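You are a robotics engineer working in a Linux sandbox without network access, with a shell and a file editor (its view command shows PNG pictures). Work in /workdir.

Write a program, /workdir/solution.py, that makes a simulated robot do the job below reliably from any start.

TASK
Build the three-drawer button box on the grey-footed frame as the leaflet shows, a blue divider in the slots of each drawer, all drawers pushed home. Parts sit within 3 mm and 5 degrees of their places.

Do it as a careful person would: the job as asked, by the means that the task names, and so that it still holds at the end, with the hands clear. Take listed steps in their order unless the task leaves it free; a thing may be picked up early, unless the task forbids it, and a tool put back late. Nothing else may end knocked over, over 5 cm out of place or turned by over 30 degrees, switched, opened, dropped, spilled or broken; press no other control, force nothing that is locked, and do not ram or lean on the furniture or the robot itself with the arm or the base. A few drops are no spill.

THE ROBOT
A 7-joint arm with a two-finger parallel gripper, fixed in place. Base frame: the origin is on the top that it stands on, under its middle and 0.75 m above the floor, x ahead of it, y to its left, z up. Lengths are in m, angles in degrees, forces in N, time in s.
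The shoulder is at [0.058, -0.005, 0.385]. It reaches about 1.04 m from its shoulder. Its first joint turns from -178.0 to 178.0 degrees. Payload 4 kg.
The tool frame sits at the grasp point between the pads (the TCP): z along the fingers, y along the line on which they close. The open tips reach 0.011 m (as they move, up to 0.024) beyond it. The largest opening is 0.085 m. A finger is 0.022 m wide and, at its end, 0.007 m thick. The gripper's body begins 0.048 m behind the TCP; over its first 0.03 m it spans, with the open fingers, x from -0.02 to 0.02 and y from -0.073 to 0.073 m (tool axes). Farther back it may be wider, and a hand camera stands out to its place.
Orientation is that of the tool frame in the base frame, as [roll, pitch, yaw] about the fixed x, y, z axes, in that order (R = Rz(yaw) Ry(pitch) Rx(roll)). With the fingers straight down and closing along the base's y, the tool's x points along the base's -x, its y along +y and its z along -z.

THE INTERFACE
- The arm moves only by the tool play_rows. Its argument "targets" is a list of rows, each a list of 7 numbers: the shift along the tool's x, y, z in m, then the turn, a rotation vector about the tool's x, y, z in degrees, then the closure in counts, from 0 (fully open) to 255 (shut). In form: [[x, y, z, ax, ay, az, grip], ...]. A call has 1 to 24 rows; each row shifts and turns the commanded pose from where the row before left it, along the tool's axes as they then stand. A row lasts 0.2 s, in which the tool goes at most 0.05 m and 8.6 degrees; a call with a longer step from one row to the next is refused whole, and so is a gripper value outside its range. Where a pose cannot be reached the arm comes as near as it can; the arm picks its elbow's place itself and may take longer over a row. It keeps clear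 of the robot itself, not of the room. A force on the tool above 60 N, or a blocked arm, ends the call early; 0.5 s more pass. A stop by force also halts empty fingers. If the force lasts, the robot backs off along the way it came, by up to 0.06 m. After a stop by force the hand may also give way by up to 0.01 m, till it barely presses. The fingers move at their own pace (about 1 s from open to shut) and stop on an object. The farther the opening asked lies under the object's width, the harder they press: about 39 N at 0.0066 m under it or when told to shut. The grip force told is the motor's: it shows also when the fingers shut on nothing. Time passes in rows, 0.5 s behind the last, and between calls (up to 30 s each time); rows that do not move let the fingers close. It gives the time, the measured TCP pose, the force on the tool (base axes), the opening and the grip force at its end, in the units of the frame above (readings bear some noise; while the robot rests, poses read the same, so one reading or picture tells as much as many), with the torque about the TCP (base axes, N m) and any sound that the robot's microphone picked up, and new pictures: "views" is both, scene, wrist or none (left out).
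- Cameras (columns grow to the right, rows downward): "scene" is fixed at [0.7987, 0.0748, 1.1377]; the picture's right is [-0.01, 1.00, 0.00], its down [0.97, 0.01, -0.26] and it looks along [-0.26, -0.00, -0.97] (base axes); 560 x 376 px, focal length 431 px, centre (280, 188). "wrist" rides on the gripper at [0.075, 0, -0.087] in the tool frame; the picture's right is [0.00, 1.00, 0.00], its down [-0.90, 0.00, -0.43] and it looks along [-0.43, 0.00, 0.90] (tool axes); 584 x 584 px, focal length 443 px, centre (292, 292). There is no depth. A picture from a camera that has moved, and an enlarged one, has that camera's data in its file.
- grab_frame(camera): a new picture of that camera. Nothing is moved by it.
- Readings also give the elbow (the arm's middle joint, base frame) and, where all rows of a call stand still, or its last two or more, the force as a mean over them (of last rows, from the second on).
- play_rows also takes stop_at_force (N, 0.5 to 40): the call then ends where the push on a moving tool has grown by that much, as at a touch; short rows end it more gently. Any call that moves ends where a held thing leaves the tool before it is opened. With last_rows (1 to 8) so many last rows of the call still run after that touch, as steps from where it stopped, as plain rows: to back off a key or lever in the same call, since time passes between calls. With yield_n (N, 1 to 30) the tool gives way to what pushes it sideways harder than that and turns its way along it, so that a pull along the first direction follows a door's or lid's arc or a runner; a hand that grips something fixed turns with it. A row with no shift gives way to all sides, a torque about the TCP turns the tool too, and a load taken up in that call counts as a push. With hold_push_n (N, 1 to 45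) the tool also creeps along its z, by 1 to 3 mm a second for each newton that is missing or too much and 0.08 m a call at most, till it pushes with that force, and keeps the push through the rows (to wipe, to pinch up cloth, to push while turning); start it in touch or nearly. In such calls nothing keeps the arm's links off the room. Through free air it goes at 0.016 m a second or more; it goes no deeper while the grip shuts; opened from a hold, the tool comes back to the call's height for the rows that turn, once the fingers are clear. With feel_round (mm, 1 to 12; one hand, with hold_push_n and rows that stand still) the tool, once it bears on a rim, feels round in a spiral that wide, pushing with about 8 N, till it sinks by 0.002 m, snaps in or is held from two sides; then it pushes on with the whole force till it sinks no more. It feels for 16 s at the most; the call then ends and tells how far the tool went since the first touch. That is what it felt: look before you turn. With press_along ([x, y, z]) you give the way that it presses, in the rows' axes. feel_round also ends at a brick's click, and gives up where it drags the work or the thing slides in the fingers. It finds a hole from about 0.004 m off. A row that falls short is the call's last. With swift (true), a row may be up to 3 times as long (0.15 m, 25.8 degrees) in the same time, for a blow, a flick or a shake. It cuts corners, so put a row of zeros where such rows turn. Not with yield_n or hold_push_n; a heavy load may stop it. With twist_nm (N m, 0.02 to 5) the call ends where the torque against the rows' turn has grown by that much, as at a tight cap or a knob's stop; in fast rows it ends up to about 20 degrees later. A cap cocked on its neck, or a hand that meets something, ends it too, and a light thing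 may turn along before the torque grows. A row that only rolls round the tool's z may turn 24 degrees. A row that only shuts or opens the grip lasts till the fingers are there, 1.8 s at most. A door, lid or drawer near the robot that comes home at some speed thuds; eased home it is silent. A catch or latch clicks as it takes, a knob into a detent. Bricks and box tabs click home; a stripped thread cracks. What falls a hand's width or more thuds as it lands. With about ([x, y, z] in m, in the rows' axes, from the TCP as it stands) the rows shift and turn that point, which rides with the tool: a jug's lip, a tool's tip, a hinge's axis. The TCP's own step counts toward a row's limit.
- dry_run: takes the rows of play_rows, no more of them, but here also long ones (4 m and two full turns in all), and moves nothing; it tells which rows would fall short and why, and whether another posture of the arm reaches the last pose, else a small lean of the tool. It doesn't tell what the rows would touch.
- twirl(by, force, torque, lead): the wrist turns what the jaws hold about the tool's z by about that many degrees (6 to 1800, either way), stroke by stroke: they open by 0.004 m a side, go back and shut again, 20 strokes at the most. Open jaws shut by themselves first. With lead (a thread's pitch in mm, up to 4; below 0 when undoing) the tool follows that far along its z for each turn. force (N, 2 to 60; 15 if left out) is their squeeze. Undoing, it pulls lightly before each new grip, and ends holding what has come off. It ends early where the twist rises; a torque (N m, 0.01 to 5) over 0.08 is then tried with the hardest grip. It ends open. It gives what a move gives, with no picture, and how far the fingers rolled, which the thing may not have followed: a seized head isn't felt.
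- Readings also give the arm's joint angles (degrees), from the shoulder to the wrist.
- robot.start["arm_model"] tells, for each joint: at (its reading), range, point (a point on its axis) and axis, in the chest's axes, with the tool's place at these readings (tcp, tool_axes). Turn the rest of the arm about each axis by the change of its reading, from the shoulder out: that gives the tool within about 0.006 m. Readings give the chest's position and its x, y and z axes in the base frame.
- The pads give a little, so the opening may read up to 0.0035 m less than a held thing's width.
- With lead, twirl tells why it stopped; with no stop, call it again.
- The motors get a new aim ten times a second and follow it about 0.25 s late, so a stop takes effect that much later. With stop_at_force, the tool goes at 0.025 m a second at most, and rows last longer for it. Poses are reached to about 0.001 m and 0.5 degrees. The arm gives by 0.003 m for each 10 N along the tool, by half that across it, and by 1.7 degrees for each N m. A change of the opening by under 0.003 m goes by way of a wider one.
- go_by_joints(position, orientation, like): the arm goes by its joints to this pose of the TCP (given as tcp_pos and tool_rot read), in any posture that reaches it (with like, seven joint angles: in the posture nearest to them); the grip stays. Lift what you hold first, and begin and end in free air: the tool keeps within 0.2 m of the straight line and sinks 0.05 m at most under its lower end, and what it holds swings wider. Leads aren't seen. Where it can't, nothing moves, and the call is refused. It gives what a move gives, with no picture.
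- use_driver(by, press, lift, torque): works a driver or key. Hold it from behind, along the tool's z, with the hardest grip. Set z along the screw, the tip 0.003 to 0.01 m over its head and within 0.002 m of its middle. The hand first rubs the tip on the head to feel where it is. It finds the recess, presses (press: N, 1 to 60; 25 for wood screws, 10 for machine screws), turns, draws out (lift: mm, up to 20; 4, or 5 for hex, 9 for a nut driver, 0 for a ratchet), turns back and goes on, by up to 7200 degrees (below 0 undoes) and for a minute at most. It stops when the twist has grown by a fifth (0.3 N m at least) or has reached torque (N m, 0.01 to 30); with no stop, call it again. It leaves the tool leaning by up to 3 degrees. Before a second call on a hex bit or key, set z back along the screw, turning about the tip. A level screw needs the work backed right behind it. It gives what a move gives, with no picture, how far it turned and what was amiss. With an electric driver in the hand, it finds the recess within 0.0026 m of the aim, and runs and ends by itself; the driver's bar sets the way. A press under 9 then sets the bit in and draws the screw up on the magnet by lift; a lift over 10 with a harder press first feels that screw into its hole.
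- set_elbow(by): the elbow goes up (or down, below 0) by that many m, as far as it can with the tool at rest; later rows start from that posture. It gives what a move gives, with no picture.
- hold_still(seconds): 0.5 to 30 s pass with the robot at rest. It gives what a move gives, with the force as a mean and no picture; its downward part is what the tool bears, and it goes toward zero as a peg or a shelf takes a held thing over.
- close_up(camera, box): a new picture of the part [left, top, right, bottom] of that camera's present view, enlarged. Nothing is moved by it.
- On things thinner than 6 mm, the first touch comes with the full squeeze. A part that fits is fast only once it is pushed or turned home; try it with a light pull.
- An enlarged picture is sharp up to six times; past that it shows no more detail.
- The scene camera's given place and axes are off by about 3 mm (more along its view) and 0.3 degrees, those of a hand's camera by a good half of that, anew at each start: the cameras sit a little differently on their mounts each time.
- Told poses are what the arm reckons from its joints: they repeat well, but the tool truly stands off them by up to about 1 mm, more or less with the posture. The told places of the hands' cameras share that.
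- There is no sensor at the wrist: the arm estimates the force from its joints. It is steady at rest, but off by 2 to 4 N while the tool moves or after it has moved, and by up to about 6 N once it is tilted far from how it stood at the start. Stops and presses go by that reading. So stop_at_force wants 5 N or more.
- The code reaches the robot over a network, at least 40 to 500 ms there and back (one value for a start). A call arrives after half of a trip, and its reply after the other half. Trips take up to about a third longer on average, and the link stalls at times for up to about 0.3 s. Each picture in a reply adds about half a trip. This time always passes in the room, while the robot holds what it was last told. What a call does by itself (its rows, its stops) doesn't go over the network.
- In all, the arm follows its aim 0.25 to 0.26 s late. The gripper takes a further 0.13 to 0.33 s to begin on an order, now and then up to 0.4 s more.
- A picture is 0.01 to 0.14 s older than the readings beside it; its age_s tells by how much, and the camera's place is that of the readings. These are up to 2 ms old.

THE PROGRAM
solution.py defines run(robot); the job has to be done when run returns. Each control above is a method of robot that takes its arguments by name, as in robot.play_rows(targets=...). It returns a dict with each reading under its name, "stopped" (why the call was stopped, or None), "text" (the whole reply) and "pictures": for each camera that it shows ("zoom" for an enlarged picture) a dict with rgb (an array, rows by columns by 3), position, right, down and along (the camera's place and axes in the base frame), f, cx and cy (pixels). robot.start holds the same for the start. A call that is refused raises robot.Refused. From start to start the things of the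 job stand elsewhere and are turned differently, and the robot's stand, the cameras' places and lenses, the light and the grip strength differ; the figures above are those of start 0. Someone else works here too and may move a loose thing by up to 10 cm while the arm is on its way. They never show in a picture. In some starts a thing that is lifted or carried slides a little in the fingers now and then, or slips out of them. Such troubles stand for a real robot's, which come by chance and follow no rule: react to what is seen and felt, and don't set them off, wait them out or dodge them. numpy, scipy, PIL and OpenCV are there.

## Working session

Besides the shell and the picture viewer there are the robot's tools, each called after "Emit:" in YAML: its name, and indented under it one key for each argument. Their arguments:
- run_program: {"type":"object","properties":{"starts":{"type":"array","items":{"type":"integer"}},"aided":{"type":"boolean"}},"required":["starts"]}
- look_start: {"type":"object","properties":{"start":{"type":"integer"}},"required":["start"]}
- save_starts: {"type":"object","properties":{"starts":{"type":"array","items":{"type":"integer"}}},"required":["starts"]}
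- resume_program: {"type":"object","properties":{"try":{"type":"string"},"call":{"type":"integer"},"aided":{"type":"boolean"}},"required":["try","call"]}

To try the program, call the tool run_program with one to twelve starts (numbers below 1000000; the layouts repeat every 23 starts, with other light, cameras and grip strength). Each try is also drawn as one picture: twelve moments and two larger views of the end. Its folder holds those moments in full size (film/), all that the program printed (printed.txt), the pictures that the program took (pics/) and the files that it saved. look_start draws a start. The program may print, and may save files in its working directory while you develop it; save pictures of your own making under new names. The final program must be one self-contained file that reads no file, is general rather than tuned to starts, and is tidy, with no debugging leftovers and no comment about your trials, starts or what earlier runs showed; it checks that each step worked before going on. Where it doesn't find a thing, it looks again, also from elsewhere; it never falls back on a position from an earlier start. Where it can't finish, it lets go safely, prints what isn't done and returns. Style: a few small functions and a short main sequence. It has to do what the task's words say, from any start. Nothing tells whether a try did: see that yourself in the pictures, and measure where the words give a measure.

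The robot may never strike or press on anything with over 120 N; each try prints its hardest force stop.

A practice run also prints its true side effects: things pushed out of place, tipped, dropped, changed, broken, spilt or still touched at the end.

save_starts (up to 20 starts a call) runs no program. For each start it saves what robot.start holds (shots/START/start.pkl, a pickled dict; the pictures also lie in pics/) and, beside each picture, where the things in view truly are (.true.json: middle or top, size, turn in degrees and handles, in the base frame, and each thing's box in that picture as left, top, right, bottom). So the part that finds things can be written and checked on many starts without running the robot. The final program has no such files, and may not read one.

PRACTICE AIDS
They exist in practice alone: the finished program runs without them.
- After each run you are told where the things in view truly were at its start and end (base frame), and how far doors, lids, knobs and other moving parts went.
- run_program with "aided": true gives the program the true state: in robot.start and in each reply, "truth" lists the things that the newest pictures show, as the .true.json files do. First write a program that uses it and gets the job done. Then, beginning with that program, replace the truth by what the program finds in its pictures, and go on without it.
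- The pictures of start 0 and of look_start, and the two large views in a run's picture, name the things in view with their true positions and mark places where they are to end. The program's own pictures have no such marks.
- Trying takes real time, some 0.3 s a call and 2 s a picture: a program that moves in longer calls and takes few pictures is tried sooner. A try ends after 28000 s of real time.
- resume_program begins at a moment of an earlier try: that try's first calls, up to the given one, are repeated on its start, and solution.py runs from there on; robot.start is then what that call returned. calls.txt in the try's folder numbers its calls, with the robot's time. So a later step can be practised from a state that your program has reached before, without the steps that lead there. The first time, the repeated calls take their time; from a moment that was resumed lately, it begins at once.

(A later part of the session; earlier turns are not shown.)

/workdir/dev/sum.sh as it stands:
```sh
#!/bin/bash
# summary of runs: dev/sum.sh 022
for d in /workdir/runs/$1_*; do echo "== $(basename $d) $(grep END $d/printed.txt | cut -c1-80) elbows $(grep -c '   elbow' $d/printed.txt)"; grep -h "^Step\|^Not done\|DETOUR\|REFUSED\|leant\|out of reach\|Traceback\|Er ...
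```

Emit:
run_program:
  starts: [6,7,10,14,15,16]

```text
start 6: the program ran to its end; ended at 480 s after 255 calls; force stops 0; side effects: none; picture: runs/023_start6/film.png
truly, at the start (base frame, m): grey-footed drawer frame middle [0.386, 0.148, 0.033], turned 132.0 degrees; white drawer frame middle [0.268, 0.005, 0.029], turned 48.0 degrees; white drawer frame middle [0.401, -0.147, 0.029], turned 118.0 degrees; white top tray middle [0.21, -0.254, 0.013], turned 65.0 degrees; frosted drawer middle [0.542, 0.224, 0.022], turned 118.0 degrees; blue divider middle [0.606, 0.32, 0.025], turned 45.0 degrees; frosted drawer middle [0.523, -0.034, 0.022], turned -152.0 degrees; blue divider middle [0.634, 0.349, 0.025], turned 45.0 degrees; frosted drawer middle [0.773, 0.25, 0.022], turned 169.0 degrees; blue divider middle [0.662, 0.377, 0.025], turned 45.0 degrees; leaflet middle [0.288, 0.431, 0.133], turned 44.0 degrees
truly, at the end (base frame, m): grey-footed drawer frame middle [0.384, 0.147, 0.033], turned 132.0 degrees; white drawer frame middle [0.386, 0.147, 0.137], turned 132.0 degrees; white drawer frame middle [0.386, 0.148, 0.087], turned 132.0 degrees; white top tray middle [0.386, 0.147, 0.171], turned 132.0 degrees; frosted drawer middle [0.394, 0.154, 0.034], turned 132.0 degrees; blue divider middle [0.386, 0.148, 0.034], turned 132.0 degrees; frosted drawer middle [0.394, 0.154, 0.084], turned 132.0 degrees; blue divider middle [0.387, 0.148, 0.084], turned -48.0 degrees; frosted drawer middle [0.393, 0.154, 0.134], turned 132.0 degrees; blue divider middle [0.386, 0.148, 0.134], turned -48.0 degrees; leaflet middle [0.288, 0.431, 0.133], turned 44.0 degrees
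0.08]  [223.5 500.5 232. ]
[ 426.6 c225]    insert error divider 1.2 [0.2 0.1 0.9] [ 0.3 -0.3 -0.1]
[ 426.6 c225] let_go [386.  148.3 115.1] yaw -48.08 tilt 0.16,-0.08 joints [ 27.3  38.3  -0.6 107.3   5.7  49.2   9.6] ideal [ 28.4  38.6   0.  106.5   0.   49.6  13.4]
[ 433.7 c229]    v54 sight divider share 0.99 n 142 d [ 0.4 -0.6 -1. ] [-0.02, 0.24, 0.06] [385.8 147.5 114.1] yaw -48.02 tilt -0.08,-0.09
[ 433.7 c229]    v54 refresh drawer share 0.86 n 267 d [-0.7  0.1 -0.3] [-0.03, 0.02, 0.24] [386.1 147.7 111. ] yaw 132.22 tilt 0.10,0.32
[ 433.7 c229]    check error divider 0.7 [-0.2 -0.6 -0. ] [-0.   0.  -0.1]
[ 433.7 c229] attempt 8 tray
[ 433.7 c229] fetch tray [ 209.9 -256.3    0.1] yaw -114.87 tilt 0.19,0.01 at [ 0.  58.5 32. ] down [-0. -0. -1.] roll 0 w 3 cost 1.6 joints [16.3 28.1  0.5 90.6  6.9 75.3 23.4]
[ 443.5 c233]    v55 sight tray share 0.93 n 305 d [-1.9 -1.8 -0.6] [-0.1, 0.2, 0.14] [ 209.1 -253.8   -0.5] yaw -114.73 tilt -0.00,-0.09
[ 443.5 c233]    fetch error tray 2.9 [-1.9 -1.8 -0.6] [-0.1  0.2  0.1]
[ 448.2 c235]    ease 36 left [ 0.1  0.8 -0.4] [-0.1 -0.2 -0.4] F [2.6, 2.1, 0.4]
[ 450.5 c237]    v56 fetch tray share 0.86 n 140 d [0.  0.1 0. ] [0.84, 0.0, 0.02] [ 209.7 -253.6   -1.6] yaw -115.12 tilt -0.10,0.74
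[ 450.5 c237]    v56 fetch tray share 0.99 n 139 d [ 0.4 -0.  -0.2] [-0.1, -0.1, 0.05] [ 209.5 -253.9   -1.3] yaw -115.17 tilt -0.20,0.65
[ 452.2 c238] insert tray pull 0 misses 0 w 2.7 joints [-44.2  47.1  13.5 126.9 -55.4  11.8  -6.8]
[ 459.5 c241]    v57 in_hand tray share 1.00 n 139 d [-0.   0.1  0. ] [0.05, -0.0, -0.01]  
[ 459.5 c241]    v57 sight frame share 0.88 n 119 d [ 0.6  0.3 -0.2] [0.04, -0.01, -0.02] [384.9 147.2 107.4] yaw 132.07 tilt 0.15,0.34
[ 463.6 c244]    v58 in_hand tray share 0.95 n 139 d [-0. -0. -0.] [-0.02, -0.0, -0.03]  
[ 469.8 c248]    ease 14 left [-0.6 -0.4 -1.2] [0.2 0.  0.4] F [0.4, 3.2, 5.1]
[ 470.7 c249]    v59 in_hand tray share 0.89 n 138 d [-0.  0. -0.] [-0.16, -0.0, 0.14]  
[ 470.7 c249]    insert error tray 1.5 [0.3 0.5 0.6] [-0.4  0.   0.3]
[ 470.7 c249] let_go [385.9 147.4 158. ] yaw -47.67 tilt -0.20,-0.70 joints [ 42.6  32.8  22.4 109.7 -17.2  42.  -57.9] ideal [ 27.6  32.2   0.  108.2   0.   40.8 -75.1]
[ 476.8 c253]    v60 sight tray share 0.86 n 319 d [-0.4 -0.4 -0.5] [0.16, -0.02, -0.16] [385.3 147.5 157.5] yaw -47.83 tilt -0.18,-0.53
[ 476.8 c253]    check error tray 0.3 [-0.   0.1  0.1] [0.  0.  0.1]
[ 476.8 c253] recover put_back True w 18.0
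[ 479.6 c255] END real 561 done 9

start 7: the program ran to its end; ended at 454 s after 251 calls; force stops 0; side effects: none; picture: runs/023_start7/film.png
truly, at the start (base frame, m): grey-footed drawer frame middle [0.439, 0.035, 0.033], turned -118.0 degrees; white drawer frame middle [0.282, 0.152, 0.029], turned -84.0 degrees; white drawer frame middle [0.306, -0.125, 0.029], turned 128.0 degrees; white top tray middle [0.109, -0.225, 0.013], turned 85.0 degrees; frosted drawer middle [0.4, 0.283, 0.022], turned 54.0 degrees; blue divider middle [0.535, 0.391, 0.025], turned 45.0 degrees; frosted drawer middle [0.629, 0.177, 0.022], turned 82.0 degrees; blue divider middle [0.563, 0.419, 0.025], turned 45.0 degrees; frosted drawer middle [0.757, 0.387, 0.022], turned -27.0 degrees; blue divider middle [0.592, 0.448, 0.025], turned 45.0 degrees
truly, at the end (base frame, m): grey-footed drawer frame middle [0.44, 0.034, 0.033], turned -118.0 degrees; white drawer frame middle [0.439, 0.035, 0.137], turned -118.0 degrees; white drawer frame middle [0.439, 0.035, 0.087], turned -118.0 degrees; white top tray middle [0.439, 0.035, 0.171], turned -118.0 degrees; frosted drawer middle [0.43, 0.04, 0.084], turned -118.0 degrees; blue divider middle [0.438, 0.035, 0.034], turned 61.0 degrees; frosted drawer middle [0.43, 0.04, 0.034], turned -118.0 degrees; blue divider middle [0.438, 0.036, 0.084], turned 62.0 degrees; frosted drawer middle [0.431, 0.041, 0.134], turned -118.0 degrees; blue divider middle [0.439, 0.036, 0.134], turned 62.0 degrees
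-0.1  0.2 -0.2] [-0.01, 0.02, -0.04] [439.3  37.2 114.1] yaw -118.28 tilt -0.23,-0.17
[ 409.7 c225]    v55 refresh drawer share 0.87 n 190 d [-0.6  0.4  0. ] [-0.03, -0.05, 0.05] [439.3  37.2 111.6] yaw -118.18 tilt 0.08,-0.23
[ 409.7 c225]    check error divider 0.3 [ 0.2 -0.  -0.2] [ 0.  -0.1 -0.1]
[ 409.7 c225] attempt 8 tray
[ 409.7 c225] fetch tray [ 106.3 -227.8   -1. ] yaw -95.17 tilt 0.17,-0.26 at [ 3.6 58.5 34. ] down [ 0.   0.3 -1. ] roll 0 w 3 cost 2.7 joints [ 19.   27.6   4.4 100.4  -3.1  52.2 -41.5]
[ 417.4 c228]    v56 sight tray share 0.93 n 282 d [-3.4  2.9  0.8] [0.16, 0.3, 0.03] [ 109.5 -224.6   -0.2] yaw -95.14 tilt -0.13,-0.10
[ 417.4 c228]    fetch error tray 4.7 [-3.4  2.9  0.8] [0.2 0.3 0. ]
[ 421.6 c230]    ease 35 left [0.1 0.2 0.4] [ 0.1 -0.1  0.1] F [-0.9, -1.0, 1.0]
[ 423.8 c232]    v57 fetch tray share 0.94 n 141 d [-0.  -0.2 -0. ] [-0.81, -0.0, 0.15] [ 109.1 -224.6    0.6] yaw -95.01 tilt -0.63,-0.92
[ 423.8 c232]    v57 fetch tray share 0.98 n 123 d [-0.2  0.1 -0.2] [0.6, -0.23, -0.18] [ 109.4 -224.3    0.3] yaw -94.99 tilt -0.86,-0.29
[ 425.4 c233] insert tray pull 0 misses 0 w 2.8 joints [-64.4  48.4  11.1 129.  -39.4  22.5  16.7]
[ 434.8 c237]    v58 in_hand tray share 0.96 n 122 d [0.  0.1 0. ] [0.14, 0.0, -0.04]  
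[ 434.8 c237]    v58 sight frame share 0.98 n 181 d [ 0.8  0.5 -0.1] [-0.1, -0.17, -0.05] [438.8  35.  107.2] yaw -118.26 tilt 0.25,-0.28
[ 438.7 c240]    v59 in_hand tray share 0.93 n 122 d [ 0. -0.  0.] [-0.12, -0.0, 0.02]  
[ 438.7 c240]    v59 refresh frame share 0.59 n 80 d [ 0.2 -0.7  0. ] [0.01, 0.02, -0.25] [438.1  35.1 107.3] yaw -118.50 tilt 0.23,-0.27
[ 444.8 c244]    STOP stopped in row 7: the force on the tool changed by as much a [-0.2, -1.9, 1.3] [0.3893, 0.0669, 0.1914] [11.6, 31.4, -12.2, 114.0, 20.9, 49.5, 23.4]
[ 444.8 c244]    ease 15 left [ 0.4 -0.5 -1.5] [0.3 0.6 0. ] F [-0.2, -1.9, 1.3]
[ 445.6 c245]    v60 in_hand tray share 0.99 n 121 d [-0.  -0.1  0. ] [-0.2, -0.0, -0.01]  
[ 445.6 c245]    insert error tray 2.3 [0.1 0.4 1. ] [-0.5  0.6  0.2]
[ 445.6 c245] let_go [438.8  35.3 158.3] yaw 61.91 tilt -0.86,-0.18 joints [ 11.6  31.4 -12.2 114.   20.9  49.5  23.4] ideal [ 21.2  30.9   0.  113.7   0.   47.3  40.6]
[ 451.0 c249]    v61 sight tray share 0.89 n 244 d [-0.4 -0.  -0.3] [0.17, 0.02, -0.18] [438.7  35.  158. ] yaw 61.73 tilt -0.88,-0.01
[ 451.0 c249]    check error tray 0.5 [0.2 0.4 0.2] [-0.  -0.1 -0.1]
[ 451.0 c249] recover put_back True w 18.0
[ 453.7 c251] END real 539 done 9

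start 10: the program ran to its end; ended at 623 s after 315 calls; force stops 0; side effects: none; picture: runs/023_start10/film.png
truly, at the start (base frame, m): grey-footed drawer frame middle [0.38, 0.095, 0.033], turned 18.0 degrees; white drawer frame middle [0.241, -0.051, 0.029], turned 62.0 degrees; white drawer frame middle [0.443, -0.124, 0.029], turned 54.0 degrees; white top tray middle [0.126, -0.308, 0.013], turned -107.0 degrees; frosted drawer middle [0.494, 0.222, 0.022], turned 40.0 degrees; blue divider middle [0.606, 0.32, 0.025], turned 45.0 degrees; frosted drawer middle [0.563, 0.005, 0.022], turned -160.0 degrees; blue divider middle [0.634, 0.349, 0.025], turned 45.0 degrees; frosted drawer middle [0.724, 0.214, 0.022], turned -53.0 degrees; blue divider middle [0.662, 0.377, 0.025], turned 45.0 degrees
truly, at the end (base frame, m): grey-footed drawer frame middle [0.38, 0.098, 0.033], turned 18.0 degrees; white drawer frame middle [0.381, 0.097, 0.137], turned 18.0 degrees; white drawer frame middle [0.381, 0.097, 0.087], turned 18.0 degrees; white top tray middle [0.381, 0.097, 0.171], turned 18.0 degrees; frosted drawer middle [0.384, 0.087, 0.084], turned 18.0 degrees; frosted drawer middle [0.385, 0.087, 0.134], turned 18.0 degrees; frosted drawer middle [0.384, 0.087, 0.034], turned 18.0 degrees; leaflet middle [0.396, 0.413, 0.133], turned 47.0 degrees
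    v65 sight divider share 0.95 n 122 d [ 1.3 -0.6 -2.5] [0.02, 0.03, -0.03] [383.5  96.7 112.2] yaw 17.88 tilt -0.35,-0.11
[ 569.6 c285]    v65 refresh drawer share 0.84 n 243 d [0.3 0.6 0.2] [-0.01, -0.04, -0.02] [382.4  96.7 111.9] yaw 18.03 tilt 0.06,0.06
[ 569.6 c285]    check error divider 0.4 [-0.   0.4 -0.1] [ 0.   0.  -0.1]
[ 569.6 c285] attempt 8 tray
[ 569.6 c285] fetch tray [ 128.1 -307.3   -0.2] yaw -106.43 tilt -0.14,-0.04 at [ 0.  58.5 32. ] down [-0.  0. -1.] roll 0 w 3 cost 2.0 joints [ -6.7   6.9  -4.5 132.6  -8.5  43.4 116.2]
[ 581.2 c289]    elbow [-46.7, 20.0, 33.3, 131.0, -20.1, 33.3, 3.7]
[ 584.1 c291]    elbow [-58.2, 21.3, 23.2, 126.9, -14.5, 34.5, -14.3]
[ 586.6 c293]    v66 sight tray share 0.94 n 315 d [ 2.3 -2.1 -0.1] [-0.15, -0.31, -0.06] [ 125.4 -308.9   -0.3] yaw -106.49 tilt 0.17,-0.19
[ 586.6 c293]    fetch error tray 3.2 [ 2.3 -2.1 -0.1] [-0.1 -0.3 -0.1]
[ 591.3 c295]    ease 36 left [-0.   0.3  0.8] [ 0.2 -0.   0.2] F [1.1, -0.5, 0.1]
[ 593.7 c297]    v67 fetch tray share 1.00 n 111 d [-0.  0. -0.] [0.19, -0.0, -0.18] [ 125.4 -309.2   -0.3] yaw -106.12 tilt 0.17,-0.11
[ 593.7 c297]    v67 fetch tray share 1.00 n 110 d [-0.1  0.   0.2] [0.02, -0.1, -0.03] [ 125.4 -309.1   -0.5] yaw -106.09 tilt 0.07,-0.10
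[ 595.4 c298] insert tray pull 0 misses 0 w 2.7 joints [-64.5  46.8   6.6 125.9 -30.7   8.7  -6.8]
[ 603.4 c301]    v68 in_hand tray share 0.88 n 110 d [0. 0. 0.] [-0.59, 0.0, -0.07]  
[ 603.4 c301]    v68 sight frame share 0.88 n 201 d [-0.1  0.5  0.1] [-0.02, 0.05, -0.13] [380.8  96.7 107.5] yaw 17.95 tilt -0.00,0.11
[ 607.6 c304]    v69 in_hand tray share 0.99 n 110 d [ 0. -0. -0.] [0.57, -0.0, 0.06]  
[ 607.6 c304]    v69 refresh frame share 0.61 n 70 d [0.2 0.1 0. ] [-0.02, -0.01, -0.12] [381.   96.9 107.5] yaw 17.83 tilt 0.01,0.09
[ 613.8 c308]    ease 14 left [-0.2  0.4 -0.9] [-0.2 -0.1 -0.2] F [0.4, 0.5, 1.0]
[ 614.7 c309]    v70 in_hand tray share 0.91 n 105 d [-0.  -0.1 -0. ] [0.14, 0.0, -0.02]  
[ 614.7 c309]    insert error tray 1.0 [-0.  -0.3 -0.5] [ 0.3 -0.1 -0.2]
[ 614.7 c309] let_go [380.9  96.4 157. ] yaw 17.76 tilt 0.07,0.43 joints [ 18.1  25.3 -10.7 123.9   8.6  31.3 -17.6] ideal [ 27.1  25.    0.  123.5   0.   31.3  -9.6]
[ 620.4 c313]    v71 sight tray share 0.88 n 322 d [ 0.6 -0.2  0.9] [-0.22, -0.09, -0.1] [381.5  96.3 157.9] yaw 17.65 tilt 0.15,0.21
[ 620.4 c313]    check error tray 1.2 [ 0.5 -0.5  0.4] [-0.  -0.  -0.3]
[ 620.4 c313] recover put_back True w 18.1
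[ 623.4 c315] END real 687 done 9

start 14: the program ran to its end; ended at 477 s after 264 calls; force stops 0; side effects: none; picture: runs/023_start14/film.png
truly, at the start (base frame, m): grey-footed drawer frame middle [0.256, 0.29, 0.033], turned -104.0 degrees; white drawer frame middle [0.227, 0.08, 0.029], turned 76.0 degrees; white drawer frame middle [0.44, 0.237, 0.029], turned -15.0 degrees; white top tray middle [0.465, -0.052, 0.013], turned 94.0 degrees; frosted drawer middle [0.273, 0.492, 0.022], turned -70.0 degrees; blue divider middle [0.252, 0.605, 0.025], turned 90.0 degrees; frosted drawer middle [0.455, 0.573, 0.022], turned -83.0 degrees; blue divider middle [0.252, 0.645, 0.025], turned 90.0 degrees; frosted drawer middle [0.215, 0.789, 0.022], turned -53.0 degrees; blue divider middle [0.252, 0.685, 0.025], turned 90.0 degrees; leaflet middle [-0.008, 0.458, 0.133], turned 77.0 degrees
truly, at the end (base frame, m): grey-footed drawer frame middle [0.258, 0.29, 0.033], turned -103.0 degrees; white drawer frame middle [0.256, 0.29, 0.137], turned -103.0 degrees; white drawer frame middle [0.256, 0.29, 0.087], turned -103.0 degrees; white top tray middle [0.256, 0.29, 0.171], turned -103.0 degrees; frosted drawer middle [0.246, 0.293, 0.034], turned -103.0 degrees; blue divider middle [0.255, 0.291, 0.034], turned 76.0 degrees; frosted drawer middle [0.246, 0.293, 0.134], turned -103.0 degrees; leaflet middle [-0.008, 0.458, 0.133], turned 77.0 degrees
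] yaw 76.79 tilt -0.23,0.19
[ 419.8 c231]    v58 refresh drawer share 0.93 n 294 d [ 0.  -0.2 -0.2] [-0.02, -0.01, -0.09] [254.9 290.6 111.1] yaw -103.40 tilt 0.03,-0.10
[ 419.8 c231]    check error divider 0.4 [-0.  -0.3 -0. ] [0.  0.  0.1]
[ 419.8 c231] attempt 8 tray
[ 419.8 c231] fetch tray [465.8 -53.3  -2.8] yaw -86.22 tilt 0.18,0.03 at [ 0.  58.5 32. ] down [ 0. -0. -1.] roll 0 w 3 cost 1.8 joints [ 62.6  -2.1  -2.6 130.3  18.3  50.1  89.9]
[ 431.0 c235]    elbow [9.1, 26.0, 13.0, 117.2, -10.8, 41.0, -15.5]
[ 435.9 c238]    elbow [6.4, 30.4, 19.3, 109.5, -14.0, 42.2, -65.2]
[ 438.3 c240]    v59 sight tray share 0.77 n 309 d [-1.  -2.3 -1.3] [-0.04, -0.33, -0.01] [463.5 -52.4  -4.1] yaw -86.23 tilt 0.52,-0.02
[ 438.3 c240]    v59 fallen tray share 0.82 surplus 101 blue 0.00 mid [463.5 -52.3   8.8] low -4.2 up [0.0, -0.0, 1.0]
[ 438.3 c240]    fetch error tray 3.1 [-1.  -2.3 -1.3] [-0.  -0.3 -0. ]
[ 443.0 c242]    ease 35 left [-0.3  0.2 -0.1] [0.1 0.2 0.2] F [1.4, 1.1, 0.2]
[ 445.2 c244]    v60 fetch tray share 0.90 n 149 d [-0.  -0.3 -0. ] [-0.45, -0.0, 0.16] [463.7 -51.9  -3.5] yaw -86.66 tilt 0.52,-0.54
[ 445.2 c244]    v60 fetch tray share 0.98 n 149 d [-0.2  0.1 -0.4] [0.2, 0.05, -0.11] [463.7 -51.8  -3.2] yaw -86.55 tilt 0.56,-0.35
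[ 446.8 c245] insert tray pull 0 misses 0 w 2.9 joints [  2.5  52.6  12.8 103.3 -22.3  26.6 -61. ]
[ 457.6 c250]    v61 in_hand tray share 0.93 n 148 d [0.  0.1 0. ] [0.13, -0.0, -0.06]  
[ 457.6 c250]    v61 sight frame share 0.84 n 139 d [-0.1 -0.3  0.2] [0.01, 0.07, 0.1] [255.8 290.  107.7] yaw -103.23 tilt 0.02,-0.18
[ 461.7 c253]    v62 in_hand tray share 0.98 n 148 d [0. 0. 0.] [0.04, -0.0, 0.0]  
[ 461.7 c253]    v62 refresh frame share 0.57 n 69 d [-0.1  0.   0.1] [0.0, 0.04, -0.16] [255.9 290.  107.8] yaw -103.40 tilt -0.02,-0.18
[ 467.5 c257]    ease 14 left [ 0.4 -0.1  0.4] [ 0.2  0.2 -0.1] F [1.8, 0.5, -2.5]
[ 468.4 c258]    v63 in_hand tray share 0.93 n 148 d [0. 0. 0.] [0.05, -0.0, -0.0]  
[ 468.4 c258]    insert error tray 1.4 [ 0.1  0.3 -1. ] [-0.1  0.2 -0.1]
[ 468.4 c258] let_go [255.7 290.2 156.7] yaw 76.71 tilt -0.24,0.08 joints [ 48.3  26.7 -22.3 123.7  18.1  33.1  -7.1] ideal [ 65.5  25.1   0.  123.4   0.   32.   11.2]
[ 473.8 c262]    v64 sight tray share 0.90 n 319 d [0.5 0.2 0.6] [-0.08, -0.39, -0.01] [255.6 290.7 157.4] yaw 76.70 tilt 0.15,-0.00
[ 473.8 c262]    check error tray 1.0 [ 0.6  0.5 -0.2] [-0.  -0.  -0.1]
[ 473.8 c262] recover put_back True w 18.0
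[ 476.5 c264] END real 547 done 9

start 15: the program ran to its end; ended at 668 s after 365 calls; force stops 0; side effects: none; picture: runs/023_start15/film.png
truly, at the start (base frame, m): grey-footed drawer frame middle [0.345, 0.058, 0.033], turned 152.0 degrees; white drawer frame middle [0.515, -0.043, 0.029], turned 29.0 degrees; white drawer frame middle [0.351, -0.185, 0.029], turned 45.0 degrees; white top tray middle [0.145, -0.27, 0.013], turned -92.0 degrees; frosted drawer middle [0.527, 0.213, 0.022], turned 60.0 degrees; blue divider middle [0.606, 0.32, 0.025], turned 45.0 degrees; frosted drawer middle [0.683, 0.114, 0.022], turned -15.0 degrees; blue divider middle [0.634, 0.349, 0.025], turned 45.0 degrees; frosted drawer middle [0.82, 0.35, 0.022], turned 47.0 degrees; blue divider middle [0.662, 0.377, 0.025], turned 45.0 degrees
truly, at the end (base frame, m): grey-footed drawer frame middle [0.344, 0.056, 0.033], turned 152.0 degrees; white drawer frame middle [0.345, 0.058, 0.087], turned 152.0 degrees; white drawer frame middle [0.345, 0.057, 0.137], turned 152.0 degrees; white top tray middle [0.345, 0.058, 0.171], turned -28.0 degrees; frosted drawer middle [0.35, 0.066, 0.084], turned 152.0 degrees; frosted drawer middle [0.349, 0.067, 0.034], turned 152.0 degrees; frosted drawer middle [0.351, 0.066, 0.134], turned 152.0 degrees; leaflet middle [0.367, 0.419, 0.133], turned 38.0 degrees
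aw 86.68 tilt -0.15,-0.09
[ 624.3 c335]    v74 fetch tray share 1.00 n 111 d [-0.3  0.2  0.2] [0.1, -0.06, -0.22] [ 161.9 -268.6   -0.9] yaw 86.90 tilt -0.08,-0.19
[ 625.8 c336] insert tray pull 0 misses 1 w 2.6 joints [-57.6  46.1   2.7 132.1 -54.1   2.3  20.4]
[ 632.4 c339]    v75 in_hand tray share 0.99 n 110 d [0.  0.1 0. ] [-0.16, -0.0, -0.05]  
[ 632.4 c339]    v75 sight frame share 0.84 n 140 d [ 0.3 -0.2 -0. ] [0.0, -0.07, -0.05] [345.8  57.4 107.7] yaw 152.12 tilt -0.02,-0.11
[ 636.3 c342]    v76 in_hand tray share 0.88 n 111 d [-0.1 -0.   1. ] [0.17, 0.64, -0.09] SLID 
[ 636.3 c342]    v76 refresh frame share 0.45 n 62 d [-2.5 -3.2 -0. ] [-0.0, 0.01, -2.69] [349.6  59.  107.7] yaw 149.43 tilt -0.02,-0.11
[ 642.0 c346]    STOP stopped in row 7: the force on the tool changed by as much a [-1.2, 0.1, 0.1] [0.3743, 0.1083, 0.1949] [30.8, 23.5, 15.4, 125.3, -11.3, 32.4, -35.3]
[ 642.0 c346]    ease 14 left [-0.4  0.2 -4.5] [ 0.  -0.4 -0.1] F [-1.2, 0.1, 0.1]
[ 642.8 c347]    v77 in_hand tray share 0.86 n 91 d [0.  0.  2.7] [0.03, -2.98, 0.07] SLID 
[ 642.8 c347]    insert error tray 4.2 [ 1.1 -0.   0.9] [-0.  -2.6 -0.2]
Step 9: the tray did not go home
[ 642.8 c347] recover put_back False w 2.6
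[ 644.6 c348] attempt 8 tray
[ 644.6 c348] insert tray pull 0 misses 2 w 2.6 joints [ 32.6  18.7  17.2 123.   -8.5  39.3 -37.9]
[ 648.7 c351]    v78 in_hand tray share 0.87 n 111 d [-0.   0.   0.4] [-0.1, -0.2, 0.02] SLID 
[ 648.7 c351]    v78 sight frame share 0.93 n 114 d [-0.2  0.1  0.1] [-0.01, 0.05, -0.04] [345.9  57.3 107.8] yaw 152.09 tilt -0.07,-0.13
[ 652.5 c354]    v79 in_hand tray share 0.86 n 111 d [-0.  0.  0.] [0.23, -0.0, 0.02]  
[ 652.5 c354]    v79 refresh frame share 0.36 n 67 d [-2.4 -1.6 -0. ] [0.0, -0.0, -3.3] [348.8  57.5 107.8] yaw 148.79 tilt -0.06,-0.13
[ 658.2 c358]    ease 14 left [-0.3  0.1 -2.5] [-0.   1.  -0.2] F [-1.1, -2.2, 5.3]
[ 659.0 c359]    v80 in_hand tray share 0.81 n 111 d [0.  0.1 0. ] [-0.16, 0.0, -0.43]  
[ 659.0 c359]    insert error tray 3.0 [ 0.9 -0.   1.5] [ 0.1 -1.   0.3]
[ 659.0 c359] let_go [345.   57.6 159.3] yaw 152.35 tilt 0.97,0.01 joints [ 32.5  22.7  15.5 126.5  -8.8  30.6 -38.8] ideal [ 21.2  22.9   0.  125.4   0.   30.6 -49.4]
[ 664.8 c363]    v81 sight tray share 0.87 n 291 d [-0.5 -0.5 -1.1] [-0.0, 0.52, -0.4] [345.7  57.9 158.2] yaw 151.95 tilt 0.45,0.02
[ 664.8 c363]    check error tray 0.7 [ 0.2 -0.5  0.2] [-0.   0.  -0.1]
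[ 664.8 c363] recover put_back True w 18.2
[ 667.5 c365] END real 735 done 9

start 16: the program ran to its end; ended at 521 s after 257 calls; force stops 0; side effects: none; picture: runs/023_start16/film.png
truly, at the start (base frame, m): grey-footed drawer frame middle [0.531, 0.178, 0.033], turned 10.0 degrees; white drawer frame middle [0.723, 0.218, 0.029], turned 74.0 degrees; white drawer frame middle [0.658, 0.386, 0.029], turned -177.0 degrees; white top tray middle [0.936, 0.2, 0.013], turned -140.0 degrees; frosted drawer middle [0.347, 0.193, 0.022], turned 179.0 degrees; blue divider middle [0.245, 0.202, 0.025], turned 180.0 degrees; frosted drawer middle [0.45, 0.365, 0.022], turned 28.0 degrees; blue divider middle [0.205, 0.202, 0.025], turned 180.0 degrees; frosted drawer middle [0.146, 0.36, 0.022], turned 137.0 degrees; blue divider middle [0.165, 0.202, 0.025], turned 180.0 degrees; leaflet middle [0.454, -0.037, 0.133], turned 174.0 degrees
truly, at the end (base frame, m): grey-footed drawer frame middle [0.531, 0.18, 0.033], turned 10.0 degrees; white drawer frame middle [0.531, 0.178, 0.087], turned 10.0 degrees; white drawer frame middle [0.532, 0.178, 0.137], turned 10.0 degrees; white top tray middle [0.532, 0.178, 0.171], turned -170.0 degrees; frosted drawer middle [0.534, 0.168, 0.134], turned 10.0 degrees; blue divider middle [0.533, 0.178, 0.084], turned 10.0 degrees; blue divider middle [0.532, 0.177, 0.034], turned 10.0 degrees; frosted drawer middle [0.533, 0.168, 0.034], turned 10.0 degrees; blue divider middle [0.532, 0.178, 0.134], turned -170.0 degrees; leaflet middle [0.454, -0.037, 0.133], turned 174.0 degrees
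14.6] yaw 9.73 tilt 0.58,-0.37 joints [42.7 53.9  4.6 77.5 24.6 66.9 46.8] ideal [40.6 54.5  0.  76.2  0.  66.3 59. ]
[ 467.7 c229]    v55 sight divider share 0.99 n 107 d [-1.1 -3.9 -1.1] [0.0, -0.05, 0.44] [532.2 174.5 113.5] yaw 10.17 tilt 0.62,-0.37
[ 467.7 c229]    v55 refresh drawer share 0.81 n 205 d [-0.6 -2.3 -0.1] [0.05, -0.01, 0.01] [531.7 176.7 111.4] yaw 10.35 tilt -0.00,-0.22
[ 467.7 c229]    check error divider 0.7 [ 0.2  0.4 -0.1] [-0.   0.  -0.3]
[ 467.7 c229] attempt 8 tray
[ 467.7 c229] fetch tray [932.8 197.1   0. ] yaw -140.17 tilt -0.00,0.00 at [  9.9 -58.5  32.7] down [ 0.5  0.5 -0.7] roll 0 w 3 cost 5.1 joints [37.2 58.6  4.1 46.  24.  89.4 61.9]
[ 474.8 c231]    elbow [-1.4, 59.4, -2.6, 64.7, -55.6, 31.2, 83.3]
[ 477.6 c233]    v56 sight tray share 0.93 n 387 d [-4.4 -0.2 -0.7] [0.15, -0.15, 0.42] [936.1 200.   -0.7] yaw -139.75 tilt 0.15,0.14
[ 477.6 c233]    fetch error tray 5.0 [-4.4 -0.2 -0.7] [ 0.1 -0.1  0.4]
[ 482.9 c235]    ease 35 left [-1.1  0.7  0. ] [0.2 0.  0.5] F [2.8, 0.9, 2.8]
[ 485.5 c237]    v57 fetch tray share 0.91 n 154 d [-0.   0.2 -0. ] [0.79, -0.0, 0.33] [937.3 199.5  -0.7] yaw -139.25 tilt 0.15,-0.22
[ 485.5 c237]    v57 fetch tray share 0.90 n 158 d [-0.1 -0.  -0.2] [-0.17, -0.09, -0.27] [937.2 199.3  -0.4] yaw -139.18 tilt 0.25,0.08
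[ 487.4 c238] insert tray pull 0 misses 0 w 3.2 joints [  7.9  80.6  -1.4  44.9 -56.3  25.2  79. ]
[ 494.3 c240]    elbow [17.9, 33.9, -10.8, 128.6, -24.0, -29.4, 18.8]
[ 498.6 c243]    v58 in_hand tray share 0.98 n 153 d [ 0.4 -0.1 -0.3] [-0.28, -0.45, -0.09] SLID 
[ 498.6 c243]    v58 sight frame share 0.98 n 107 d [-0.4  1.  -0.2] [0.05, -0.02, -0.25] [531.2 178.2 107.3] yaw 10.11 tilt 0.00,-0.27
[ 503.1 c246]    v59 in_hand tray share 0.98 n 153 d [ 0.3  0.  -0.3] [-0.0, -0.31, -0.01] SLID 
[ 509.8 c250]    ease 13 left [-0.9  0.3 -2.4] [-0.   0.3  0.1] F [1.6, 0.3, 6.5]
[ 510.8 c251]    v60 in_hand tray share 0.88 n 154 d [-0. -0. -0.] [0.34, -0.0, 0.46]  
[ 510.8 c251]    insert error tray 1.9 [-0.7  0.2  0.8] [-0.5 -0.3 -0. ]
[ 510.8 c251] let_go [531.8 178.3 158.1] yaw -169.89 tilt 0.31,-0.22 joints [ 33.6  38.3  -8.6 133.  -40.8 -41.3  14.8] ideal [ 40.7  37.9   0.  132.3   0.  -31.2 -30.7]
[ 517.4 c255]    v61 sight tray share 0.96 n 258 d [ 0.2  0.3 -0.8] [0.38, 0.1, -0.14] [531.7 178.  157.3] yaw -170.04 tilt 0.20,0.16
[ 517.4 c255]    check error tray 1.0 [-0.5  0.5 -0. ] [ 0.  -0.  -0.2]
[ 517.4 c255] recover put_back True w 17.9
[ 520.8 c257] END real 576 done 9
```

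```bash
cd /workdir && dev/sum.sh 023
```

```text
== 023_start10 [ 623.4 c315] END real 687 done 9 elbows 9
Step 3: the fingers did not close on the frame as they should
[ 359.6 c186] fetch drawer [566.3  -3.8   0.2] yaw -159.51 tilt 0.05,0.17 at [53.5  0.  44. ] down [ 0. -0. -1.] roll 0 w 3 cost 2.8 DETOUR to [517.6 210.4   0. ] yaw 45.00 tilt 0.00,0.00
Step 8: the divider did not go home
Step 8: the divider did not go home
== 023_start14 [ 476.5 c264] END real 547 done 9 elbows 6
Step 3: the fingers did not close on the frame as they should
== 023_start15 [ 667.5 c365] END real 735 done 9 elbows 9
Step 3: stopped in row 10: the held thing left the tool
Step 6: the frame has moved in the fingers
[ 394.8 c217] fetch drawer [814.4 356.4  -1. ] yaw 47.38 tilt 0.07,-0.04 at [-41.  -56.5  52.3] down [ 0.3  0.4 -0.9] roll 0 w 3 cost 6.8 DETOUR to [515. 108.   0.] yaw 90.00 tilt 0.00,0.00
Step 9: the tray has moved in the fingers
Step 9: stopped in row 7: the held thing left the tool
Step 9: the tray did not go home
== 023_start16 [ 520.8 c257] END real 576 done 9 elbows 8
Step 8: the divider lies otherwise than it seemed
== 023_start6 [ 479.6 c255] END real 561 done 9 elbows 6
== 023_start7 [ 453.7 c251] END real 539 done 9 elbows 2
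```

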